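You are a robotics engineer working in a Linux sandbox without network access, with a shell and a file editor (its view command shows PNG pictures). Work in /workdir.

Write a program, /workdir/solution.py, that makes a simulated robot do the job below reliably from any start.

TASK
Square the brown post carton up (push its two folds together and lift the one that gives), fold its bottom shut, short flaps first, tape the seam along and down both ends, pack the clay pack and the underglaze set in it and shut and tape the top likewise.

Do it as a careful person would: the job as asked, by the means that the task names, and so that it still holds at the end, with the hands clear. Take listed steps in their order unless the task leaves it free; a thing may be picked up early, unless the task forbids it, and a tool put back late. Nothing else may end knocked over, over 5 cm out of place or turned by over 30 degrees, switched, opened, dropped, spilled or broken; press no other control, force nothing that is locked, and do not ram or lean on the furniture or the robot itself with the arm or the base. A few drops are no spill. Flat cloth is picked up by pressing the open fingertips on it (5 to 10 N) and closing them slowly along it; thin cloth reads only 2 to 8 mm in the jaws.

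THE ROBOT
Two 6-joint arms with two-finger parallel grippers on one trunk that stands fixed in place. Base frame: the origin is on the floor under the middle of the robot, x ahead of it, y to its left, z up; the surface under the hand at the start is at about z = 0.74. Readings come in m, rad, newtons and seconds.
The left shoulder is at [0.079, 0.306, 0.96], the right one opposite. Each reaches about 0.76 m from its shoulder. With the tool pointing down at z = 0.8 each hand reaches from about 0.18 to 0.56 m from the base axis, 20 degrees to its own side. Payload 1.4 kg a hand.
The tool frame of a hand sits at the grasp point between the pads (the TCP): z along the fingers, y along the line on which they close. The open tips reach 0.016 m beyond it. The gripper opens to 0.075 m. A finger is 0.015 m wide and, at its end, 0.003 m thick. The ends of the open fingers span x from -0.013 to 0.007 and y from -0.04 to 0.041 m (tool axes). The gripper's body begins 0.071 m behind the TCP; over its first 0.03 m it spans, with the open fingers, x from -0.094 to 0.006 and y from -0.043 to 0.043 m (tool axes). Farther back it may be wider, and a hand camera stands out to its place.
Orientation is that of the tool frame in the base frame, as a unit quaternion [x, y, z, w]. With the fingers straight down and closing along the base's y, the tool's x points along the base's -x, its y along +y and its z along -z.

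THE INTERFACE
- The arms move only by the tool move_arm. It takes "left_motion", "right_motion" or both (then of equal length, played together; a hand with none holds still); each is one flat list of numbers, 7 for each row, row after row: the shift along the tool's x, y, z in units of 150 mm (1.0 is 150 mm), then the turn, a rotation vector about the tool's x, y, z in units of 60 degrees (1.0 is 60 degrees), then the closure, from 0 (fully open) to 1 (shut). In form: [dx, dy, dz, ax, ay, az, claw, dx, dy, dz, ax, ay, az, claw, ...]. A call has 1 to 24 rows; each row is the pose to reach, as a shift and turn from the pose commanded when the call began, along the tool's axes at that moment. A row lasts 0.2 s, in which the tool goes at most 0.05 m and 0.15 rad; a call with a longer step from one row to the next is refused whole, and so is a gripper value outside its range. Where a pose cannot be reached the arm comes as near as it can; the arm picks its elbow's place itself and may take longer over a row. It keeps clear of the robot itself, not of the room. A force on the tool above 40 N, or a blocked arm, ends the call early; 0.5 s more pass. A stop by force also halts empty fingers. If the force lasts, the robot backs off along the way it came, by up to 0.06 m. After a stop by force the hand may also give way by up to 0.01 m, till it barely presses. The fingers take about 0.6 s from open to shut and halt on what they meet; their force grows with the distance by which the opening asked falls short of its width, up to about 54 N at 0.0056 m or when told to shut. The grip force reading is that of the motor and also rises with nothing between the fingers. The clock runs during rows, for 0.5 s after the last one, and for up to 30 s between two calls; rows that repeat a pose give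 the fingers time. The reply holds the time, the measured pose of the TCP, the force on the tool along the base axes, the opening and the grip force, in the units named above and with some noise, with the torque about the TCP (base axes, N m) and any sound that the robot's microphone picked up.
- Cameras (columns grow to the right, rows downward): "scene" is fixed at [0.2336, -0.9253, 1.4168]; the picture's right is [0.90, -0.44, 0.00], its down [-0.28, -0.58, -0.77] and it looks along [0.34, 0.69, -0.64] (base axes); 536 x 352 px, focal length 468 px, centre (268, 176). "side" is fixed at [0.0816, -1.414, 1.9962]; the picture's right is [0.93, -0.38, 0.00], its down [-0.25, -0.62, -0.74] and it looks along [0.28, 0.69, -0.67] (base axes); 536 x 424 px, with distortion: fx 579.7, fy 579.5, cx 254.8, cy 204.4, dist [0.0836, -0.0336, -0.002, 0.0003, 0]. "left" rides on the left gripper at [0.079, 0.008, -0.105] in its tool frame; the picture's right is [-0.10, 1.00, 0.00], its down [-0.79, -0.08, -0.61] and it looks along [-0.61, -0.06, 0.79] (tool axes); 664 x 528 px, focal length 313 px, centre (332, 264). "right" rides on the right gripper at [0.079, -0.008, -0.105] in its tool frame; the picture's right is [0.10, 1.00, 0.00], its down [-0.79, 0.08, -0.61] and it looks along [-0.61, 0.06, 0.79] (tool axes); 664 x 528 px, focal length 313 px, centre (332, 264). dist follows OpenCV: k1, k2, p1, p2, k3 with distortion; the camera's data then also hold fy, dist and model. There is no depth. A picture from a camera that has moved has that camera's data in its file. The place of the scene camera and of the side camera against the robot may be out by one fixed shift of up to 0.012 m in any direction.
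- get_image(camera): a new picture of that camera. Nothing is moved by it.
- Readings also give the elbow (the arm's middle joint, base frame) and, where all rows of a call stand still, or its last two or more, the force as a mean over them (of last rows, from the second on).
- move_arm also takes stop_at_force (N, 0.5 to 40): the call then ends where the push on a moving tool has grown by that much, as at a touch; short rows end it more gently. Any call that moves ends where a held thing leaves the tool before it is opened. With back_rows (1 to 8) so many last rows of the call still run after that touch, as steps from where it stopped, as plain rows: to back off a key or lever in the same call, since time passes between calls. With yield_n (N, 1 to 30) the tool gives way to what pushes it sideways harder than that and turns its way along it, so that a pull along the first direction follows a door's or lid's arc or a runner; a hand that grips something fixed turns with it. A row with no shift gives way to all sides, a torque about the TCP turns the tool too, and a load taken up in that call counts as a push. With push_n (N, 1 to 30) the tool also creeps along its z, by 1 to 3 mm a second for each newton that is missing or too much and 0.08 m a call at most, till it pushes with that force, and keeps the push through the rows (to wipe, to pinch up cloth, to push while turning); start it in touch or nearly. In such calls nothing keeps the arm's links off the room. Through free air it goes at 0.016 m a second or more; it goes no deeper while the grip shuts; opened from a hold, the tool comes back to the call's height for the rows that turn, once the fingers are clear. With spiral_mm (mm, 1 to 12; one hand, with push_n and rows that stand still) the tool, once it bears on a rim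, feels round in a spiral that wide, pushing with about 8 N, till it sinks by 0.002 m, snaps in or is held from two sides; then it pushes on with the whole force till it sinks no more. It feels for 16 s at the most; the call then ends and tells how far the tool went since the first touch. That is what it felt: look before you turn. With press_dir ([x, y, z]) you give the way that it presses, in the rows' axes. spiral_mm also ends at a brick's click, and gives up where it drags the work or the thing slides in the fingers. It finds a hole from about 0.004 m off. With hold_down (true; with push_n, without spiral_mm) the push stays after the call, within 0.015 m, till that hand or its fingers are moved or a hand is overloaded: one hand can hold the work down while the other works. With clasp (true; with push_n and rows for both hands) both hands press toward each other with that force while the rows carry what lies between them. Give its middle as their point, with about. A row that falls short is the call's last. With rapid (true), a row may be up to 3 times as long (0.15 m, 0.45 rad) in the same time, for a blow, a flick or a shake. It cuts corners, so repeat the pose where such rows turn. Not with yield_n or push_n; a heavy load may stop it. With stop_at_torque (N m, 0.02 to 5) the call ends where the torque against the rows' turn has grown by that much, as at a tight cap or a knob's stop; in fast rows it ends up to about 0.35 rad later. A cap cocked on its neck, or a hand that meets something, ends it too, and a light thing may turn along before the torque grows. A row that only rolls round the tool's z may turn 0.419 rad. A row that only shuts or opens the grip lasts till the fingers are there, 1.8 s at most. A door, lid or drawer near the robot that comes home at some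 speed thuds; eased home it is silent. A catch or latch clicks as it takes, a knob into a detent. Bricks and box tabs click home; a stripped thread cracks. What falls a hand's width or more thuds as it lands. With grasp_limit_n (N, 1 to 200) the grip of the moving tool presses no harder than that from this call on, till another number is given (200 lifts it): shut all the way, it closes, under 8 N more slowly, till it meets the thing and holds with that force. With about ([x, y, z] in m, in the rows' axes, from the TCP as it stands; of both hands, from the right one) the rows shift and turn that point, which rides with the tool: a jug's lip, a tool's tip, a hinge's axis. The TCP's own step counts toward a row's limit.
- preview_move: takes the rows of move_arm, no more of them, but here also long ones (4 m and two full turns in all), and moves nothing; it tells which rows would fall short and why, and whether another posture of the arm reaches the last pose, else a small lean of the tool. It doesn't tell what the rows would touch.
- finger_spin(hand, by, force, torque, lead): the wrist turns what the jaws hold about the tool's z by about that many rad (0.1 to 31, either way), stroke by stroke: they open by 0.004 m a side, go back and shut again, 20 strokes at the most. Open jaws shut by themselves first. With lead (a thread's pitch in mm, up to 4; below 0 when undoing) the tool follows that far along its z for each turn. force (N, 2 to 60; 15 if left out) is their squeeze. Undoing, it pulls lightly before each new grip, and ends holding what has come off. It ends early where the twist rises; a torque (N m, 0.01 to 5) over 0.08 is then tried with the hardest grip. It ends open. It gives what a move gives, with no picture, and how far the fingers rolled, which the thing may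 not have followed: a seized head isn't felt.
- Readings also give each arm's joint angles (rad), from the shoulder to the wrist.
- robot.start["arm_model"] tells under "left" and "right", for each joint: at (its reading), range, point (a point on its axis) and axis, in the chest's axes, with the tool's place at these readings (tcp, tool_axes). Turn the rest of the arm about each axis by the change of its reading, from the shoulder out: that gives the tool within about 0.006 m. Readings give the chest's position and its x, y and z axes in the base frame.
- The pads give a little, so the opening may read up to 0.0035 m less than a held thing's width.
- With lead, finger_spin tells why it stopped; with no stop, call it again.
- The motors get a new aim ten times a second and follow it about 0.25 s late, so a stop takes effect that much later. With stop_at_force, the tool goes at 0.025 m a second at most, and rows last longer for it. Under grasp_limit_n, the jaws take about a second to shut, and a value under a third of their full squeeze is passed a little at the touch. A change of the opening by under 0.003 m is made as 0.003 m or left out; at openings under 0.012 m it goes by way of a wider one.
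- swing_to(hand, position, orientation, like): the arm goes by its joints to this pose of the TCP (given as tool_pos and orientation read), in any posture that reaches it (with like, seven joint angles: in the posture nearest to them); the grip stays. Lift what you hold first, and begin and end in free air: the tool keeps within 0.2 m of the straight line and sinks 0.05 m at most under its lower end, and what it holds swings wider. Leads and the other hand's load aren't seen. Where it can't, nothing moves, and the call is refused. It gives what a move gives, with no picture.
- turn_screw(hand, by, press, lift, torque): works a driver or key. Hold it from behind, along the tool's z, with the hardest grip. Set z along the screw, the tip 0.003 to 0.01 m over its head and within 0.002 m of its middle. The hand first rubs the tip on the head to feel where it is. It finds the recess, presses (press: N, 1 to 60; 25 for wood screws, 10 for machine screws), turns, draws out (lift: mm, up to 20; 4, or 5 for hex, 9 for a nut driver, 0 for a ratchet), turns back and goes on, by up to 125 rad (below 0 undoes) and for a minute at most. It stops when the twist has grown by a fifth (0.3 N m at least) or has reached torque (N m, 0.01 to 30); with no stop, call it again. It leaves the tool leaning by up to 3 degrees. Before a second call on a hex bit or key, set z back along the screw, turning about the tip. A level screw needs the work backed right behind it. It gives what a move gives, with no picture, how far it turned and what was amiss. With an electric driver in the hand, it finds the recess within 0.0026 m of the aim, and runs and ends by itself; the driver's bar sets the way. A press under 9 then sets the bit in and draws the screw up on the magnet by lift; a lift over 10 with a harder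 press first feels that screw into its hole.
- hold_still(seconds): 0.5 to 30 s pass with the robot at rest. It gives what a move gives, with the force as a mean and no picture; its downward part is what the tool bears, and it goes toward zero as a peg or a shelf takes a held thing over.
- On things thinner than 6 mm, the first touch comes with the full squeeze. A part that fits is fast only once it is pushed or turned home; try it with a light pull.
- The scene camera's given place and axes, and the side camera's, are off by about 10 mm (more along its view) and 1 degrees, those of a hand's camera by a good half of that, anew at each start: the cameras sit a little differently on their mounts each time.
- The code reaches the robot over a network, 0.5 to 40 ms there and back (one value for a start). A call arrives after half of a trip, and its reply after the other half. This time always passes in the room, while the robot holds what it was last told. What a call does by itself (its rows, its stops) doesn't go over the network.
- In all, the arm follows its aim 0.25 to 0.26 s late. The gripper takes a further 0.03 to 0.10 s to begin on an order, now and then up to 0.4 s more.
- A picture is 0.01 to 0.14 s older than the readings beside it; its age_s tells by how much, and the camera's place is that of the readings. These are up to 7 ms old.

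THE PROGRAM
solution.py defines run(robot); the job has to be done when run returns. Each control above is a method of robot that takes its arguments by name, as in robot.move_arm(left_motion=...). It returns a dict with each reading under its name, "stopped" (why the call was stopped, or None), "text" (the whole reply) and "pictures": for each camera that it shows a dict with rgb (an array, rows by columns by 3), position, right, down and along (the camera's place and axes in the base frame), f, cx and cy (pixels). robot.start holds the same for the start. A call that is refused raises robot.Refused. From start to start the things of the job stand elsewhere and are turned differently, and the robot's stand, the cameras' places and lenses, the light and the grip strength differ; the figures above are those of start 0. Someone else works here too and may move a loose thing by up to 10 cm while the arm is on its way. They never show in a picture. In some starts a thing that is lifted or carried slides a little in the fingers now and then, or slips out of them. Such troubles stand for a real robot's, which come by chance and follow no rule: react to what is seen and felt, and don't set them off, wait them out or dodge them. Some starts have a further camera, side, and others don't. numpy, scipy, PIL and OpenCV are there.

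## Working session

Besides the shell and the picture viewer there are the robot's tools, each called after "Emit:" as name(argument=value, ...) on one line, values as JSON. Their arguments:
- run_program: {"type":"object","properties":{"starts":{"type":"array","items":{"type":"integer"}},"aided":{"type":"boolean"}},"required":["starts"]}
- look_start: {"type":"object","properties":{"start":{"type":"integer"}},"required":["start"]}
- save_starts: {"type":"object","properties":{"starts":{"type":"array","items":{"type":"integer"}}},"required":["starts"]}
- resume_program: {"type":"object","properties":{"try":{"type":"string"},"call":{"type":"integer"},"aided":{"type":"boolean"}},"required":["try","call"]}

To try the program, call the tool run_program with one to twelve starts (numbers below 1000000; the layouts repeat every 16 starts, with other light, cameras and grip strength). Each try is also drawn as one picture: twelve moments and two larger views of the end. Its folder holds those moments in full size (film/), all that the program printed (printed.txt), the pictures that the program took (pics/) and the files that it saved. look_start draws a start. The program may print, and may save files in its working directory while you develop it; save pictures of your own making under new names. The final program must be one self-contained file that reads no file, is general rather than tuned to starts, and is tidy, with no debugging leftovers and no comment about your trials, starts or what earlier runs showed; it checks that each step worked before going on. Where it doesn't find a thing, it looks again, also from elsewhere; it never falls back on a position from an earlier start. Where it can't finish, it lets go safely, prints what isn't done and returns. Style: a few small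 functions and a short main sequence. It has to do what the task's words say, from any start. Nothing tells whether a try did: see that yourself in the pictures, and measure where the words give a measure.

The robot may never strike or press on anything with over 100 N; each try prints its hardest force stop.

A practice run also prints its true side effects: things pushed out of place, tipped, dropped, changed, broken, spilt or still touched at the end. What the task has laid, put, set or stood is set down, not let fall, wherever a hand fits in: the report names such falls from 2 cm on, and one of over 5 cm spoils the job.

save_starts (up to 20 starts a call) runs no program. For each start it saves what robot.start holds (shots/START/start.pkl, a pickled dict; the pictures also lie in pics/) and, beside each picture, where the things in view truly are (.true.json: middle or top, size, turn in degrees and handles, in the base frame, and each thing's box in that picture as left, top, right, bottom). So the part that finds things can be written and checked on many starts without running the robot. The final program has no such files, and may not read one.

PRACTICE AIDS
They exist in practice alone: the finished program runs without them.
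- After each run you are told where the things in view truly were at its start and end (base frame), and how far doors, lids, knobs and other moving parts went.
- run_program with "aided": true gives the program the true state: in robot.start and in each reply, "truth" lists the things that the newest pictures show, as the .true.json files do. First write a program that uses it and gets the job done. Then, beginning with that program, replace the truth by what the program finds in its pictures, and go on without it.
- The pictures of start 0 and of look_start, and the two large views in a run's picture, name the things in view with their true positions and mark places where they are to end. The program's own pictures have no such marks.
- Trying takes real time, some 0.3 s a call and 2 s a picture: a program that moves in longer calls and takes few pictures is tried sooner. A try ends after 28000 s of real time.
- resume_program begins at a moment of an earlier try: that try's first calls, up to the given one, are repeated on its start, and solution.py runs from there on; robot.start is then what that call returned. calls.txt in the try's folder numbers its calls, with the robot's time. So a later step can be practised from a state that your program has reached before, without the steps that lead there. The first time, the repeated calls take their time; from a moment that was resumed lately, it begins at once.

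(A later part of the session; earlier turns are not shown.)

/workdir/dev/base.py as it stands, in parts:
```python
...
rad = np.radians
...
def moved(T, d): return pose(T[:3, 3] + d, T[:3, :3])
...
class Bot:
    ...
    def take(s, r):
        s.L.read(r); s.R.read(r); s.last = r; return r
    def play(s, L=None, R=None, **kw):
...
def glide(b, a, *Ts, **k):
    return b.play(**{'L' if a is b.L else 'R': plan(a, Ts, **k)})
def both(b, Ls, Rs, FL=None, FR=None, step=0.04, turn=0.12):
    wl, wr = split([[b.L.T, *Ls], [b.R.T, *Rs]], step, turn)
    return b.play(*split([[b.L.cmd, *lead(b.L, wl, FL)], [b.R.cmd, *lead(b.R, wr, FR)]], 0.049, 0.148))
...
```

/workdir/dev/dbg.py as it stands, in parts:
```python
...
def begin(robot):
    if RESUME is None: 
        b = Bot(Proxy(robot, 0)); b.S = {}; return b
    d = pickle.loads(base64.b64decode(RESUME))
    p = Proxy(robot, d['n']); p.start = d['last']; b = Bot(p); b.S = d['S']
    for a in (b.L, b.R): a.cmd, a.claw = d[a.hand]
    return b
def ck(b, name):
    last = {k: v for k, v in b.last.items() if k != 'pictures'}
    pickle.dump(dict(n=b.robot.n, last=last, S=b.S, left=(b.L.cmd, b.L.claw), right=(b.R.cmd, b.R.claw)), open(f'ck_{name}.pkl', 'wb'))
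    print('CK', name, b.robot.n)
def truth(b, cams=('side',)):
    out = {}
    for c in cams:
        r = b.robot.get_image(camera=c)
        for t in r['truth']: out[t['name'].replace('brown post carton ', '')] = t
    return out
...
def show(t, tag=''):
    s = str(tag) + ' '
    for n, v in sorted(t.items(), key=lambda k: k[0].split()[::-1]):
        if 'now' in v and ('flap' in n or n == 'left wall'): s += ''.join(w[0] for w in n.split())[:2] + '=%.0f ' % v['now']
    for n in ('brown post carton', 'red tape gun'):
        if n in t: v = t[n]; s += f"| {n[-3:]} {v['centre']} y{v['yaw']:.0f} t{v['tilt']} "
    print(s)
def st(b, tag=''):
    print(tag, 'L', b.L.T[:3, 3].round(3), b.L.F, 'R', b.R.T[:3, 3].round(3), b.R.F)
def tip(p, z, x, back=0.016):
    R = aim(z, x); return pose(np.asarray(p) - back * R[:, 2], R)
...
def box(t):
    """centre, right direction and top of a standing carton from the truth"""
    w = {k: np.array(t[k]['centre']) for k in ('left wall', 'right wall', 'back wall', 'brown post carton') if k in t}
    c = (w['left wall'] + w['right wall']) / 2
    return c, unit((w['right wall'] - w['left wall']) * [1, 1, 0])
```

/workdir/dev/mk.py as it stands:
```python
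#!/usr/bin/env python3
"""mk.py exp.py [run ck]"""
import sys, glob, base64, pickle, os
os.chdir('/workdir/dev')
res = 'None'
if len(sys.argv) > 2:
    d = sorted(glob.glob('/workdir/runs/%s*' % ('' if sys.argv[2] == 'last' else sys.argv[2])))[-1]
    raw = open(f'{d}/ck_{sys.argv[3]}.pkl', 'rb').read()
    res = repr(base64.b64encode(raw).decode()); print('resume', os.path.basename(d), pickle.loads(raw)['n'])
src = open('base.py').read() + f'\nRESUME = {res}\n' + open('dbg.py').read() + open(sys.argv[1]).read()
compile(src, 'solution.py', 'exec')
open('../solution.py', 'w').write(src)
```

Emit:
resume_program(try="013_start4", call=84, aided=true)

```text
start 4: the program ran to its end; ended at 255 s after 39 calls; force stops 0; side effects: post carton back bottom is still touched; picture: runs/024_start4/film.png
truly, at the start (base frame, m): brown post carton middle [0.503, -0.067, 0.742], turned -91.0 degrees; clay pack middle [0.441, 0.291, 0.757], turned -136.0 degrees; brown post carton inside top [0.459, -0.066, 0.818], turned -91.0 degrees; underglaze set middle [0.432, 0.163, 0.758], turned 16.0 degrees; red tape gun middle [0.511, -0.511, 0.769], turned 27.0 degrees; brown post carton left bottom flap middle [0.419, -0.03, 0.748], turned to 0.0 degrees (shut 90.0, open 0.0); brown post carton front bottom flap middle [0.415, -0.065, 0.742], turned to 0.0 degrees (shut 90.0, open 0.0); brown post carton left wall middle [0.504, -0.032, 0.748], turned to 2.0 degrees (shut 90.0, open 0.0); brown post carton right bottom flap middle [0.414, -0.25, 0.744], turned to -0.0 degrees (shut 90.0, open 0.0); brown post carton back bottom flap middle [0.411, -0.215, 0.751], turned to 0.0 degrees (shut 90.0, open 0.0); brown post carton right wall middle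 [0.499, -0.252, 0.744], turned to 2.0 degrees (shut 90.0, open 0.0); brown post carton left top flap middle [0.589, -0.034, 0.748], turned to 0.0 degrees (shut 90.0, open 0.0); brown post carton back wall middle [0.5, -0.217, 0.751], turned to 178.0 degrees (shut 90.0, open 0.0); brown post carton front top flap middle [0.592, -0.069, 0.742], turned to 0.0 degrees (shut 90.0, open 0.0); cloths class drawer middle [0.434, -0.892, 1.005], slid to 0.0 (shut 0.0, open 0.176); kidneys class drawer middle [0.434, -0.892, 0.897], slid to 0.0 (shut 0.0, open 0.176)
truly, at the end (base frame, m): brown post carton middle [0.381, -0.167, 0.868], turned -88.0 degrees; clay pack middle [0.441, 0.291, 0.757], turned -136.0 degrees; brown post carton inside top [0.457, -0.164, 0.914], turned -88.0 degrees; underglaze set middle [0.432, 0.164, 0.758], turned 16.0 degrees; brown post carton back bottom flap middle [0.504, -0.08, 0.957], turned to 4.8 degrees (shut 90.0, open 0.0); brown post carton left bottom flap middle [0.439, -0.011, 0.951], turned to -0.5 degrees (shut 90.0, open 0.0); brown post carton back wall middle [0.508, -0.081, 0.869], turned to 57.2 degrees (shut 90.0, open 0.0); brown post carton left wall middle [0.44, -0.013, 0.866], turned to 122.8 degrees (shut 90.0, open 0.0); brown post carton front bottom flap middle [0.38, -0.165, 0.957], turned to 0.1 degrees (shut 90.0, open 0.0); brown post carton right bottom flap middle [0.448, -0.234, 0.956], turned to -0.0 degrees (shut 90.0, open 0.0); brown post carton right wall middle [0.449, -0.235, 0.871], turned to 122.8 degrees (shut 90.0, open 0.0); brown post carton back top flap middle [0.509, -0.083, 0.78], turned to 1.1 degrees (shut 90.0, open 0.0); brown post carton left top flap middle [0.441, -0.014, 0.781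], turned to -0.8 degrees (shut 90.0, open 0.0); brown post carton front top flap middle [0.382, -0.169, 0.78], turned to -0.1 degrees (shut 90.0, open 0.0); brown post carton right top flap middle [0.45, -0.237, 0.786], turned to -0.0 degrees (shut 90.0, open 0.0); carton leaflet middle [0.826, -0.261, 0.873], turned -86.0 degrees
truly, parts that move: brown post carton left bottom flap turns from 90 (shut) to 0 (open) degrees: 0 at the start, -0.6 to 2 on the way, -0.5 at the end; brown post carton front bottom flap turns from 90 (shut) to 0 (open) degrees: 0 at the start, 0 to 0.1 on the way, 0.1 at the end; brown post carton left wall turns from 90 (shut) to 0 (open) degrees: 2 at the start, 2 to 124 on the way, 122.8 at the end; brown post carton right bottom flap turns from 90 (shut) to 0 (open) degrees: -0 at the start, -0 to -0 on the way, -0 at the end; brown post carton back bottom flap turns from 90 (shut) to 0 (open) degrees: 0 at the start, -4.2 to 4.8 on the way, 4.8 at the end; brown post carton right wall turns from 90 (shut) to 0 (open) degrees: 2 at the start, 2 to 124 on the way, 122.8 at the end; brown post carton left top flap turns from 90 (shut) to 0 (open) degrees: 0 at the start, -0.9 to 0 on the way, -0.8 at the end; brown post carton back wall turns from 90 (shut) to 0 (open) degrees: 178 at the start, 56 to 178 on the way, 57.2 at the end
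 bb=1 fb=0 lb=1 rb=-0 bt=0 ft=2 lt=-0 rt=-0 lw=76 | ton [0.365, -0.038, 0.866] y-87 t84 
 bb=4 fb=0 lb=1 rb=-0 bt=0 ft=3 lt=-0 rt=-0 lw=76 | ton [0.361, -0.038, 0.866] y-87 t87 
[ 0.436  -0.0535  0.87  ] [ 0.0448 -0.999   0.    ]
CK up 98
 L [0.426 0.103 0.974] [0.1 0.4 0.8] R [ 0.502 -0.084  0.98 ] [2.5 1.5 1.6]
45 L [0.428 0.043 0.971] [-3.2  4.6 -1.1] R [ 0.498 -0.088  0.978] [ 2.6 -0.9  1.4]
 bb=3 fb=0 lb=2 rb=-0 bt=0 ft=1 lt=-0 rt=-0 lw=97 | ton [0.353, -0.1, 0.868] y-87 t88 
released bb=3 fb=0 lb=2 rb=-0 bt=0 ft=1 lt=-0 rt=-0 lw=97 | ton [0.353, -0.1, 0.868] y-87 t88 
95 L [0.43  0.017 0.941] [-4.1  4.8 -0.5] R [ 0.499 -0.095  0.977] [ 2.8 -1.8  0.6]
 bb=4 fb=0 lb=1 rb=-0 bt=0 ft=0 lt=-0 rt=-0 lw=116 | ton [0.369, -0.154, 0.87] y-88 t89 
released bb=4 fb=0 lb=0 rb=-0 bt=0 ft=0 lt=-0 rt=-0 lw=117 | ton [0.37, -0.155, 0.869] y-88 t89 
135 L [0.433 0.021 0.918] [-1.4  2.1  6.2] R [ 0.501 -0.095  0.976] [ 3.5 -0.5  0.9]
 bb=4 fb=0 lb=0 rb=-0 bt=1 ft=-1 lt=-0 rt=-0 lw=122 | ton [0.377, -0.166, 0.869] y-89 t89 
released bb=4 fb=0 lb=-0 rb=-0 bt=1 ft=-0 lt=-0 rt=-0 lw=122 | ton [0.378, -0.166, 0.869] y-88 t89 
160 L [0.439 0.014 0.932] [-4.6  1.3 12.6] R [ 0.504 -0.094  0.975] [ 2.5 -0.9 -2.7]
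 bb=5 fb=0 lb=-1 rb=-0 bt=5 ft=-2 lt=-1 rt=-0 lw=124 | ton [0.384, -0.169, 0.869] y-89 t89 
released bb=5 fb=0 lb=-0 rb=-0 bt=1 ft=-0 lt=-1 rt=-0 lw=118 | ton [0.375, -0.157, 0.869] y-88 t89 
160 L [0.436 0.026 0.913] [-1.6  1.5  8.4] R [ 0.503 -0.095  0.975] [ 2.8 -0.7  0.1]
 bb=5 fb=0 lb=-0 rb=-0 bt=2 ft=-1 lt=-1 rt=-0 lw=123 | ton [0.381, -0.168, 0.868] y-89 t89 
released bb=5 fb=0 lb=-0 rb=-0 bt=1 ft=-0 lt=-1 rt=-0 lw=123 | ton [0.381, -0.168, 0.868] y-88 t89 
20 s bb=5 fb=0 lb=-0 rb=-0 bt=1 ft=-0 lt=-1 rt=-0 lw=123 | ton [0.381, -0.167, 0.868] y-88 t89 
CK short 123
```

```bash
cd /workdir; python3 dev/mon.py last scene@-12: 6 1.3 170,20,410,260
```

```text
/workdir/runs/024_start4 12 (624, 1872, 3)
```

View /workdir/v/a.png

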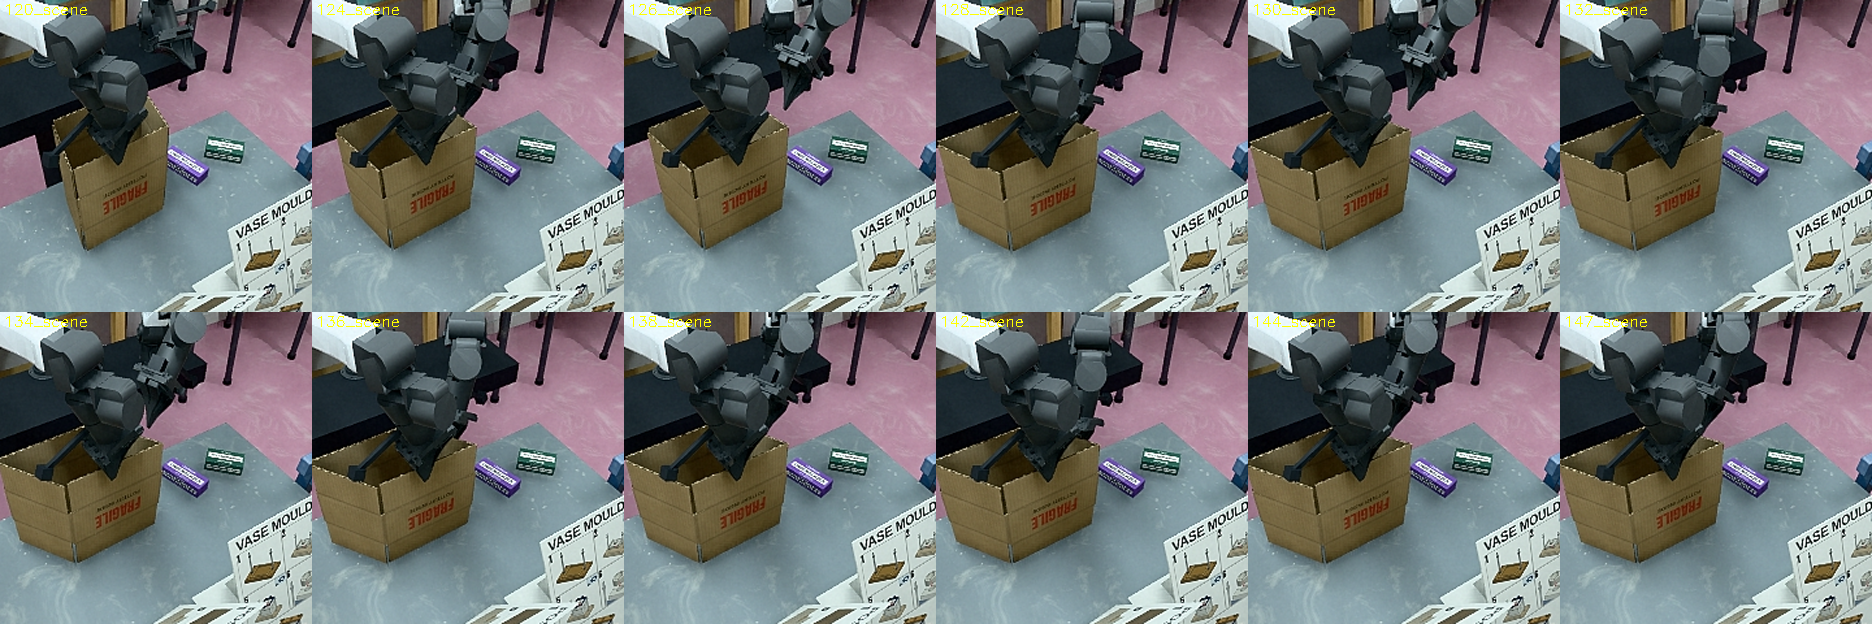

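```bash
cd /workdir/dev; cat > f3.py <<'E'
def run(robot):
    b = begin(robot); R, L = b.R, b.L
    c, u = b.S['c'], b.S['u']; v = np.cross(Z, u)
    L.claw = 1.0
    W = lambda d: tip(np.r_[c[:2], 0.88] - (0.113 - d) * u - 0.02 * v, u - 0.7 * Z + 0.3 * v, -Z)
    glide(b, L, moved(W(-0.05), 0.08 * Z), W(-0.03), W(0.11), step=0.015); show(truth(b, ['scene']), 'pushed')
    for k in range(3): b.take(b.robot.hold_still(seconds=30))
    glide(b, L, W(-0.03), moved(W(-0.05), 0.08 * Z), step=0.015); show(truth(b, ['scene']), 'free')
    H = R.T.copy(); glide(b, R, moved(H, 0.025 * Z), step=0.01); show(truth(b, ['scene']), 'lifted')
    b.take(b.robot.hold_still(seconds=10)); show(truth(b, ['scene']), 'lifted 10 s')
    glide(b, R, H, step=0.005)
    R.claw = 0.5; b.play(R=[R.cmd] * 5); glide(b, R, moved(R.T, -0.06 * R.T[:3, 2]), moved(R.T, 0.07 * Z - 0.2 * Y - 0.1 * X))
    t = truth(b, ['scene', 'side']); show(t); c, u = box(t); print(c, u); v = np.cross(Z, u)
    b.S.update(c=c, u=u); ck(b, 'up')
    L.claw = R.claw = 0.0
    def P(sg, th):
        th = rad(th); i = -sg * u; p = np.r_[c[:2], 0.914 + 0.008] + sg * 0.11 * u + 0.06 * (np.sin(th) * i + np.cos(th) * Z) + 0.008 * (np.sin(th) * Z - np.cos(th) * i)
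        el = rad(35) + th * 0.15
        return tip(p, np.cos(el) * i - np.sin(el) * Z, -Z)
    def sweep(a, z): both(b, [P(-1, t) for t in np.linspace(a, z, 12)], [P(1, t) for t in np.linspace(a, z, 12)], step=0.015)
    both(b, [moved(P(-1, -30), 0.06 * Y + 0.03 * Z), P(-1, -30)], [moved(P(1, -30), -0.06 * Y + 0.03 * Z), P(1, -30)])
    sweep(-30, 20); st(b); show(truth(b, ['scene']))
    sweep(20, 50); st(b); show(truth(b, ['scene']))
    L.claw = R.claw = 1.0; th = 50
    ck(b, 'half')
    for top, wait in ((95, 0), (135, 0), (160, 0), (160, 30)):
        sweep(th, top); st(b, top)
        if wait: b.take(b.robot.hold_still(seconds=wait))
        show(truth(b, ['scene'])); th = max(-10, top - 110)
        sweep(top, th); show(truth(b, ['scene']), 'released')
    b.take(b.robot.hold_still(seconds=20)); show(truth(b, ['scene', 'side']), '20 s')
    ck(b, 'short')
E
python3 mk.py f3.py 024 up
```

```text
resume 024_start4 98
```

Emit:
resume_program(try="024_start4", call=98, aided=true)

```text
start 4: the program ran to its end; ended at 386 s after 42 calls; force stops 0; side effects: none; picture: runs/025_start4/film.png
truly, at the start (base frame, m): brown post carton middle [0.503, -0.067, 0.742], turned -91.0 degrees; clay pack middle [0.441, 0.291, 0.757], turned -136.0 degrees; brown post carton inside top [0.459, -0.066, 0.818], turned -91.0 degrees; underglaze set middle [0.432, 0.163, 0.758], turned 16.0 degrees; red tape gun middle [0.511, -0.511, 0.769], turned 27.0 degrees; brown post carton left bottom flap middle [0.419, -0.03, 0.748], turned to 0.0 degrees (shut 90.0, open 0.0); brown post carton front bottom flap middle [0.415, -0.065, 0.742], turned to 0.0 degrees (shut 90.0, open 0.0); brown post carton left wall middle [0.504, -0.032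, 0.748], turned to 2.0 degrees (shut 90.0, open 0.0); brown post carton right bottom flap middle [0.414, -0.25, 0.744], turned to -0.0 degrees (shut 90.0, open 0.0); brown post carton back bottom flap middle [0.411, -0.215, 0.751], turned to 0.0 degrees (shut 90.0, open 0.0); brown post carton right wall middle [0.499, -0.252, 0.744], turned to 2.0 degrees (shut 90.0, open 0.0); brown post carton left top flap middle [0.589, -0.034, 0.748], turned to 0.0 degrees (shut 90.0, open 0.0); brown post carton back wall middle [0.5, -0.217, 0.751], turned to 178.0 degrees (shut 90.0, open 0.0); brown post carton front top flap middle [0.592, -0.069, 0.742], turned to 0.0 degrees (shut 90.0, open 0.0); cloths class drawer middle [0.434, -0.892, 1.005], slid to 0.0 (shut 0.0, open 0.176); kidneys class drawer middle [0.434, -0.892, 0.897], slid to 0.0 (shut 0.0, open 0.176)
truly, at the end (base frame, m): brown post carton middle [0.394, -0.112, 0.866], turned -87.0 degrees; clay pack middle [0.441, 0.291, 0.757], turned -136.0 degrees; brown post carton inside top [0.471, -0.107, 0.911], turned -87.0 degrees; underglaze set middle [0.432, 0.164, 0.758], turned 16.0 degrees; brown post carton left bottom flap middle [0.466, -0.024, 0.94], turned to 46.4 degrees (shut 90.0, open 0.0); brown post carton right bottom flap middle [0.475, -0.183, 0.923], turned to 75.6 degrees (shut 90.0, open 0.0); brown post carton front bottom flap middle [0.395, -0.112, 0.955], turned to 0.9 degrees (shut 90.0, open 0.0); brown post carton left wall middle [0.465, 0.003, 0.866], turned to 89.3 degrees (shut 90.0, open 0.0); brown post carton back bottom flap middle [0.547, -0.105, 0.955], turned to 1.3 degrees (shut 90.0, open 0.0); brown post carton right wall middle [0.477, -0.22, 0.866], turned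 to 89.3 degrees (shut 90.0, open 0.0); brown post carton back wall middle [0.548, -0.105, 0.866], turned to 90.7 degrees (shut 90.0, open 0.0); brown post carton right top flap middle [0.477, -0.22, 0.782], turned to -0.0 degrees (shut 90.0, open 0.0); brown post carton front top flap middle [0.394, -0.112, 0.778], turned to 0.0 degrees (shut 90.0, open 0.0); brown post carton back top flap middle [0.547, -0.105, 0.778], turned to 1.3 degrees (shut 90.0, open 0.0); red tape gun middle [0.511, -0.511, 0.769], turned 27.0 degrees; carton leaflet middle [0.826, -0.261, 0.873], turned -86.0 degrees
truly, parts that move: brown post carton left bottom flap turns from 90 (shut) to 0 (open) degrees: 0 at the start, -0.3 to 79.3 on the way, 46.4 at the end; brown post carton front bottom flap turns from 90 (shut) to 0 (open) degrees: 0 at the start, 0 to 0.9 on the way, 0.9 at the end; brown post carton left wall turns from 90 (shut) to 0 (open) degrees: 2 at the start, 2 to 135 on the way, 89.3 at the end; brown post carton right bottom flap turns from 90 (shut) to 0 (open) degrees: -0 at the start, -0 to 126.3 on the way, 75.6 at the end; brown post carton back bottom flap turns from 90 (shut) to 0 (open) degrees: 0 at the start, -4.2 to 4.2 on the way, 1.3 at the end; brown post carton right wall turns from 90 (shut) to 0 (open) degrees: 2 at the start, 2 to 135 on the way, 89.3 at the end; brown post carton left top flap turns from 90 (shut) to 0 (open) degrees: 0 at the start, 0 to 0 on the way, -0 at the end; brown post carton back wall turns from 90 (shut) to 0 (open) degrees: 178 at the start, 45 to 178 on the way, 90.7 at the end
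ft=1 lt=-0 rt=-0 lw=135 | ton [0.401, -0.193, 0.87] y-88 t88 
free bb=3 fb=0 lb=-0 rb=-0 bt=0 ft=1 lt=-0 rt=-0 lw=135 | ton [0.401, -0.193, 0.869] y-88 t88 
lifted bb=-2 fb=0 lb=-0 rb=-0 bt=0 ft=1 lt=-0 rt=-0 lw=90 | ton [0.358, -0.09, 0.875] y-88 t83 
lifted 10 s bb=-2 fb=0 lb=-0 rb=-0 bt=0 ft=1 lt=-0 rt=-0 lw=90 | ton [0.359, -0.09, 0.874] y-88 t83 
 bb=1 fb=0 lb=-0 rb=-0 bt=0 ft=1 lt=-0 rt=-0 lw=92 | ton [0.358, -0.09, 0.866] y-87 t90 | gun [0.511, -0.511, 0.769] y27 t0 
[ 0.435  -0.0845  0.866 ] [ 0.0448 -0.999   0.    ]
CK up 115
 L [0.43  0.033 0.988] [-3.8  4.2 -0.9] R [ 0.44  -0.199  0.992] [ 2.7 -3.7  2.4]
 bb=1 fb=0 lb=10 rb=10 bt=0 ft=1 lt=-0 rt=-0 lw=91 | ton [0.358, -0.09, 0.866] y-87 t90 | gun [0.511, -0.511, 0.769] y27 t0 
 L [0.432 0.006 0.977] [-3.6  5.3  0.2] R [ 0.439 -0.17   0.983] [ 1.6 -2.7  3.1]
 bb=1 fb=0 lb=34 rb=34 bt=0 ft=1 lt=-0 rt=-0 lw=91 | ton [0.359, -0.09, 0.866] y-87 t90 | gun [0.511, -0.511, 0.769] y27 t0 
CK half 120
95 L [ 0.434 -0.023  0.95 ] [-4.8  3.7  2.4] R [ 0.438 -0.143  0.945] [-0.5 -0.5  3.7]
 bb=1 fb=0 lb=70 rb=75 bt=2 ft=-0 lt=-0 rt=-0 lw=91 | ton [0.395, -0.093, 0.866] y-87 t90 | gun [0.511, -0.511, 0.769] y27 t0 
released bb=1 fb=0 lb=34 rb=37 bt=1 ft=0 lt=-0 rt=-0 lw=90 | ton [0.394, -0.093, 0.866] y-87 t90 | gun [0.511, -0.511, 0.769] y27 t0 
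135 L [ 0.436 -0.025  0.945] [-2.4  3.4 12.8] R [ 0.442 -0.149  0.906] [0.7 1.7 2.5]
 bb=1 fb=0 lb=73 rb=111 bt=3 ft=-1 lt=-0 rt=-0 lw=91 | ton [0.396, -0.093, 0.866] y-87 t90 | gun [0.511, -0.511, 0.769] y27 t0 
released bb=1 fb=0 lb=39 rb=59 bt=2 ft=-0 lt=-0 rt=-0 lw=90 | ton [0.395, -0.094, 0.866] y-87 t90 | gun [0.511, -0.511, 0.769] y27 t0 
160 L [ 0.439 -0.021  0.94 ] [-1.4  0.8 16.3] R [ 0.447 -0.161  0.893] [2.4 2.2 4.1]
 bb=1 fb=0 lb=76 rb=126 bt=3 ft=-2 lt=-0 rt=-0 lw=90 | ton [0.398, -0.097, 0.866] y-87 t90 | gun [0.511, -0.511, 0.769] y27 t0 
released bb=1 fb=1 lb=42 rb=69 bt=1 ft=0 lt=-0 rt=-0 lw=88 | ton [0.395, -0.103, 0.866] y-87 t90 | gun [0.511, -0.511, 0.769] y27 t0 
160 L [ 0.438 -0.023  0.937] [-0.6 -0.5 15.2] R [ 0.446 -0.164  0.891] [1.3 1.9 3.7]
 bb=1 fb=0 lb=79 rb=126 bt=2 ft=-1 lt=-0 rt=-0 lw=89 | ton [0.396, -0.103, 0.866] y-87 t90 | gun [0.511, -0.511, 0.769] y27 t0 
released bb=1 fb=1 lb=46 rb=76 bt=1 ft=0 lt=-0 rt=-0 lw=89 | ton [0.394, -0.112, 0.866] y-87 t90 | gun [0.511, -0.511, 0.769] y27 t0 
20 s bb=1 fb=1 lb=46 rb=76 bt=1 ft=0 lt=-0 rt=-0 lw=89 | ton [0.394, -0.112, 0.866] y-87 t90 | gun [0.511, -0.511, 0.769] y27 t0 
CK short 140
```

```bash
cd /workdir; python3 dev/mon.py last scene@-12: 6 1.3 170,20,410,260
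```

```text
/workdir/runs/025_start4 12 (624, 1872, 3)
```

View /workdir/v/a.png

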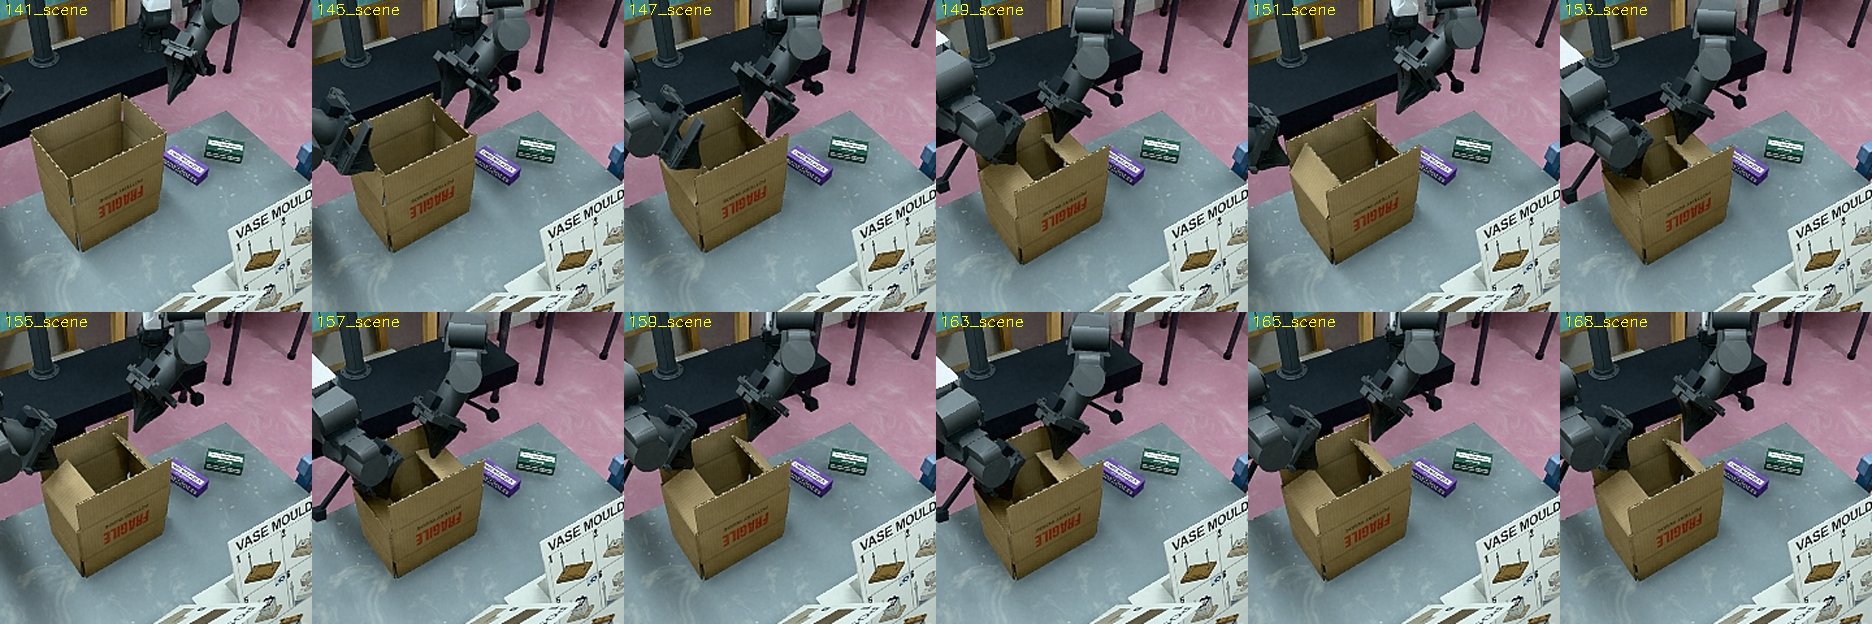

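```bash
cd /workdir; ls; ls dev; ls runs | tail -8; cat dev/base.py
```

```text
dev
pics
runs
shots
solution.py
start0
tab.py
v
base.py
dbg.py
e1.py
e2.py
e3.py
e4.py
e5.py
e6.py
f1.py
f2.py
f3.py
g1.py
g2.py
g3.py
g4.py
gun.py
ident.py
mk.py
mk.sh
mon.py
rect.py
s1.py
s2.py
s3.py
s4.py
t1.py
t2.py
vg.py
ws.py
x.py
018_start4
019_start4
020_start4
021_start4
022_start4
023_start4
024_start4
025_start4
import numpy as np, cv2
from scipy.spatial.transform import Rotation as Rot
from scipy.optimize import least_squares
np.set_printoptions(precision=4, suppress=True, linewidth=200)
X, Y, Z = np.eye(3)
rad = np.radians
def unit(v):
    v = np.asarray(v, float); return v / np.linalg.norm(v)
def rot(v): return cv2.Rodrigues(np.asarray(v, float))[0]
def rotvec(R): return Rot.from_matrix(R).as_rotvec()
def pose(p, R):
    T = np.eye(4); T[:3, :3] = R; T[:3, 3] = p; return T
def aim(z, x):
    z = unit(z); x = np.asarray(x, float); x = unit(x - z * (x @ z))
    return np.column_stack([x, np.cross(z, x), z])
def blend(A, B, s):
    return pose(A[:3, 3] + s * (B[:3, 3] - A[:3, 3]), A[:3, :3] @ rot(s * rotvec(A[:3, :3].T @ B[:3, :3])))
def moved(T, d): return pose(T[:3, 3] + d, T[:3, :3])
LO = np.array([-2.583, -1.536, 0.035, -1.536, 0.035, -2.059]); HI = np.array([3.019, 2.059, 3.054, 1.536, 3.107, 2.059])
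def ik(hand, T):
    """joint angles, and least margin to a joint's end (negative: out of reach)"""
    sg = 1 if hand == 'right' else -1
    x, z = T[:3, 0], T[:3, 2]
    w = T[:3, 3] - 0.1663 * z - 0.044 * x - [0.06, -0.3 * sg, 0.96]
    a = np.arctan2(w[1], w[0]); r = np.array([np.cos(a), np.sin(a), 0]); n = np.cross(Z, r)
    side = np.arcsin(np.clip(z @ n, -1, 1)); pitch = np.arctan2(-z[2], z @ r)
    d = np.cos(pitch) * r - np.sin(pitch) * Z
    w4 = w - 0.074 * d - 0.02 * r
    D = np.linalg.norm(w4); l1, l2 = 0.264, 0.2523
    c = (D * D - l1 * l1 - l2 * l2) / (2 * l1 * l2)
    e = np.arccos(np.clip(c, -1, 1))
    q2 = np.arctan2(w4 @ r, w4[2]) - np.arctan2(l2 * np.sin(e), l1 + l2 * np.cos(e))
    q3 = e + 0.2402
    q4 = pitch - (q2 + q3 - np.pi / 2)
    x0 = np.cross(n, d)
    roll = np.arctan2(np.cross(x0, x) @ z, x0 @ x)
    q = np.array([sg * a, q2, q3, q4, np.pi / 2 - sg * side, sg * roll])
    return q, min((q - LO).min(), (HI - q).min(), (l1 + l2 - D) * 10)

class Arm:
    def __init__(s, robot, hand):
        s.robot, s.hand, s.load = robot, hand, None
        s.read(robot.start); s.cmd = s.T.copy(); s.claw = 0.0 if s.width > 0.07 else 1.0
    def read(s, r):
        h = s.hand
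        s.T = pose(r[h + '_tool_pos'], Rot.from_quat(r[h + '_orientation']).as_matrix())
        s.F = np.array(r[h + '_contact_force']); s.width = r[h + '_width']; s.q = np.array(r[h + '_joint angles'])[[0, 1, 3, 4, 5, 6]]
        s.M = np.array(r[h + '_ft_torque']); s.grip = r[h + '_gripper_force']
    def row(s, T, claw):
        R = s.cmd[:3, :3]
        return [*(R.T @ (T[:3, 3] - s.cmd[:3, 3]) / 0.15), *(rotvec(R.T @ T[:3, :3]) / (np.pi / 3)), claw]

def line(A, B, step=0.04, turn=0.14):
    n = max(1, int(np.ceil(max(np.linalg.norm(B[:3, 3] - A[:3, 3]) / step, np.linalg.norm(rotvec(A[:3, :3].T @ B[:3, :3])) / turn))))
    return [blend(A, B, (i + 1) / n) for i in range(n)]
def path(A, Ts, **k):
    out = []
    for B in Ts:
        out += line(A, B, **k); A = B
    return out

class Bot:
    def __init__(s, robot):
        s.robot = robot; s.L = Arm(robot, 'left'); s.R = Arm(robot, 'right'); s.last = robot.start
    def take(s, r):
        s.L.read(r); s.R.read(r); s.last = r; return r
    def play(s, L=None, R=None, **kw):
        plans = [(a, list(p)) for a, p in ((s.L, L), (s.R, R)) if p]
        n = max(len(p) for a, p in plans)
        for a, p in plans: p += [p[-1]] * (n - len(p))
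        for i in range(0, n, 24):
            args = {a.hand + '_motion': [float(v) for T in p[i:i + 24] for v in a.row(T, a.claw)] for a, p in plans}
            r = s.take(s.robot.move_arm(**args, **kw))
            for a, p in plans: a.cmd = p[i:i + 24][-1].copy()
            if r['stopped']:
                print('STOPPED', r['text'].split('\n')[-1])
                for a, p in plans: a.cmd = a.T.copy()
                break
        return r
    def go(s, a, *Ts, step=0.04, turn=0.14, **kw):
        return s.play(**{'L' if a is s.L else 'R': path(a.cmd, Ts, step=step, turn=turn)}, **kw)
    def look(s, cam):
        r = s.robot.get_image(camera=cam)
        return r['pictures'][cam]
def err(a):
    return 'dp', (a.T[:3, 3] - a.cmd[:3, 3]) * 1000, 'dr', np.degrees(rotvec(a.T[:3, :3] @ a.cmd[:3, :3].T)), 'F', a.F

def fk(hand, q):
    """tool pose and the Jacobian at the TCP"""
    sg = 1 if hand == 'right' else -1
    a, side, roll = sg * q[0], sg * (np.pi / 2 - q[4]), sg * q[5]
    r = np.array([np.cos(a), np.sin(a), 0]); n = np.cross(Z, r)
    up = lambda t: np.sin(t) * r + np.cos(t) * Z
    p1 = np.array([0.06, -0.3 * sg, 0.96]); p2 = p1 + 0.02 * r; p3 = p2 + 0.264 * up(q[1])
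    p4 = p3 + 0.2523 * up(q[1] + q[2] - 0.2402); d = up(q[1] + q[2] + q[3]); w = p4 + 0.074 * d
    z = np.cos(side) * d + np.sin(side) * n; x0 = np.cross(n, d)
    x = np.cos(roll) * x0 + np.sin(roll) * np.cross(z, x0)
    p = w + 0.1663 * z + 0.044 * x
    A = np.array([sg * Z, n, n, n, sg * x0, sg * z]); P = np.array([p1, p2, p3, p4, w, w])
    return pose(p, np.column_stack([x, np.cross(z, x), z])), np.vstack([np.cross(A, p - P).T, A.T])
QLO = LO + [0.06, 0.06, 0.45, 0.06, 0.06, 0.06]; QHI = HI - 0.06
def reach(hand, T):
    """T, or the same place with the tool leaning as little as the joints allow"""
    q = ik(hand, T)[0]
    if (q > QLO).all() and (q < QHI).all(): return T
    def miss(q):
        P = fk(hand, q)[0]
        return np.r_[P[:3, 3] - T[:3, 3], 0.02 * rotvec(P[:3, :3] @ T[:3, :3].T)]
    return fk(hand, least_squares(miss, np.clip(q, QLO + 1e-3, QHI - 1e-3), bounds=(QLO, QHI)).x)[0]
def arc(a, T, A=None):
    """poses on the way to T by the joints"""
    q0, q1 = ik(a.hand, a.T if A is None else A)[0], ik(a.hand, reach(a.hand, T))[0]
    n = int(np.abs(q1 - q0).max() / 0.08) + 1
    return [fk(a.hand, q0 + (q1 - q0) * (i + 1) / n)[0] for i in range(n)]
KP = np.array([80, 80, 80, 10, 10, 10.])
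def loaded(a, T, F, at=0.016):
    q = ik(a.hand, T)[0]; J = fk(a.hand, q)[1]
    W = np.r_[F, np.cross(at * T[:3, 2], F)]
    return fk(a.hand, q + J.T @ W / KP)[0]

FRIC = np.array([0.0035, 0.0105, 0.0075, 0.0045, 0.0055, 0.0045])
def steps(A, B, step, turn):
    return max(1, int(np.ceil(max(np.linalg.norm(B[:3, 3] - A[:3, 3]) / step, np.linalg.norm(rotvec(A[:3, :3].T @ B[:3, :3])) / turn))))
def split(ways, step, turn):
    """ways of equal length, each with its start first, cut into equal numbers of short steps"""
    out = [[] for _ in ways]
    for i in range(1, len(ways[0])):
        n = max(steps(w[i - 1], w[i], step, turn) for w in ways)
        for o, w in zip(out, ways): o += [blend(w[i - 1], w[i], (k + 1) / n) for k in range(n)]
    return out
def lead(a, way, F=None, at=0.016):
    """commands that take the soft arm along the way against friction and its load, pushing with F"""
    out, prev, drag = [], ik(a.hand, a.T)[0], np.zeros(6)
    for T in way:
        T = reach(a.hand, T); q = ik(a.hand, T)[0]; J = fk(a.hand, q)[1]
        drag = np.clip(drag + 4 * (q - prev), -FRIC, FRIC); prev = q
        off = drag.copy()
        if F is not None:
            f = F(T) if callable(F) else F
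            off += J.T @ np.r_[f, np.cross(T[:3, :3] @ (at * Z if np.isscalar(at) else at), f)] / KP
        if a.load is not None:
            m, c = a.load; off += J.T @ np.r_[m * 9.81 * Z, np.cross(T[:3, :3] @ c, m * 9.81 * Z)] / KP
        out.append(fk(a.hand, np.clip(q + off, QLO - 0.04, QHI + 0.04))[0])
    return out
def plan(a, Ts, F=None, step=0.04, turn=0.12, at=0.016):
    return path(a.cmd, lead(a, split([[a.T, *Ts]], step, turn)[0], F, at), step=0.049, turn=0.148)
def glide(b, a, *Ts, **k):
    return b.play(**{'L' if a is b.L else 'R': plan(a, Ts, **k)})
def both(b, Ls, Rs, FL=None, FR=None, step=0.04, turn=0.12):
    wl, wr = split([[b.L.T, *Ls], [b.R.T, *Rs]], step, turn)
    return b.play(*split([[b.L.cmd, *lead(b.L, wl, FL)], [b.R.cmd, *lead(b.R, wr, FR)]], 0.049, 0.148))
def settle(b, a, T, n=3, tol=0.001, **k):
    T = reach(a.hand, T)
    glide(b, a, T, **k)
    for _ in range(n):
        if np.linalg.norm(T[:3, 3] - a.T[:3, 3]) < tol: break
        q, qd, qc = (ik(a.hand, P)[0] for P in (a.T, T, a.cmd))
        e = qd - q; base = ik(a.hand, plan(a, [T])[-1])[0]
        on = np.where(e * (qc - q) > 0, np.where(np.abs(qc + e - qd) > np.abs(base - qd), qc + 0.8 * e, base), base)
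        b.go(a, fk(a.hand, np.clip(on, QLO - 0.04, QHI + 0.04))[0])
def touch(b, a, d, most=0.05, step=0.004, lag=0.005):
    """feed along d until the tool lags behind; returns the travel of the tool"""
    T0 = a.T.copy()
    for s in np.arange(step, most, step):
        glide(b, a, moved(T0, s * d))
        went = (a.T[:3, 3] - T0[:3, 3]) @ d
        if s - went > lag: return went
    return None
```

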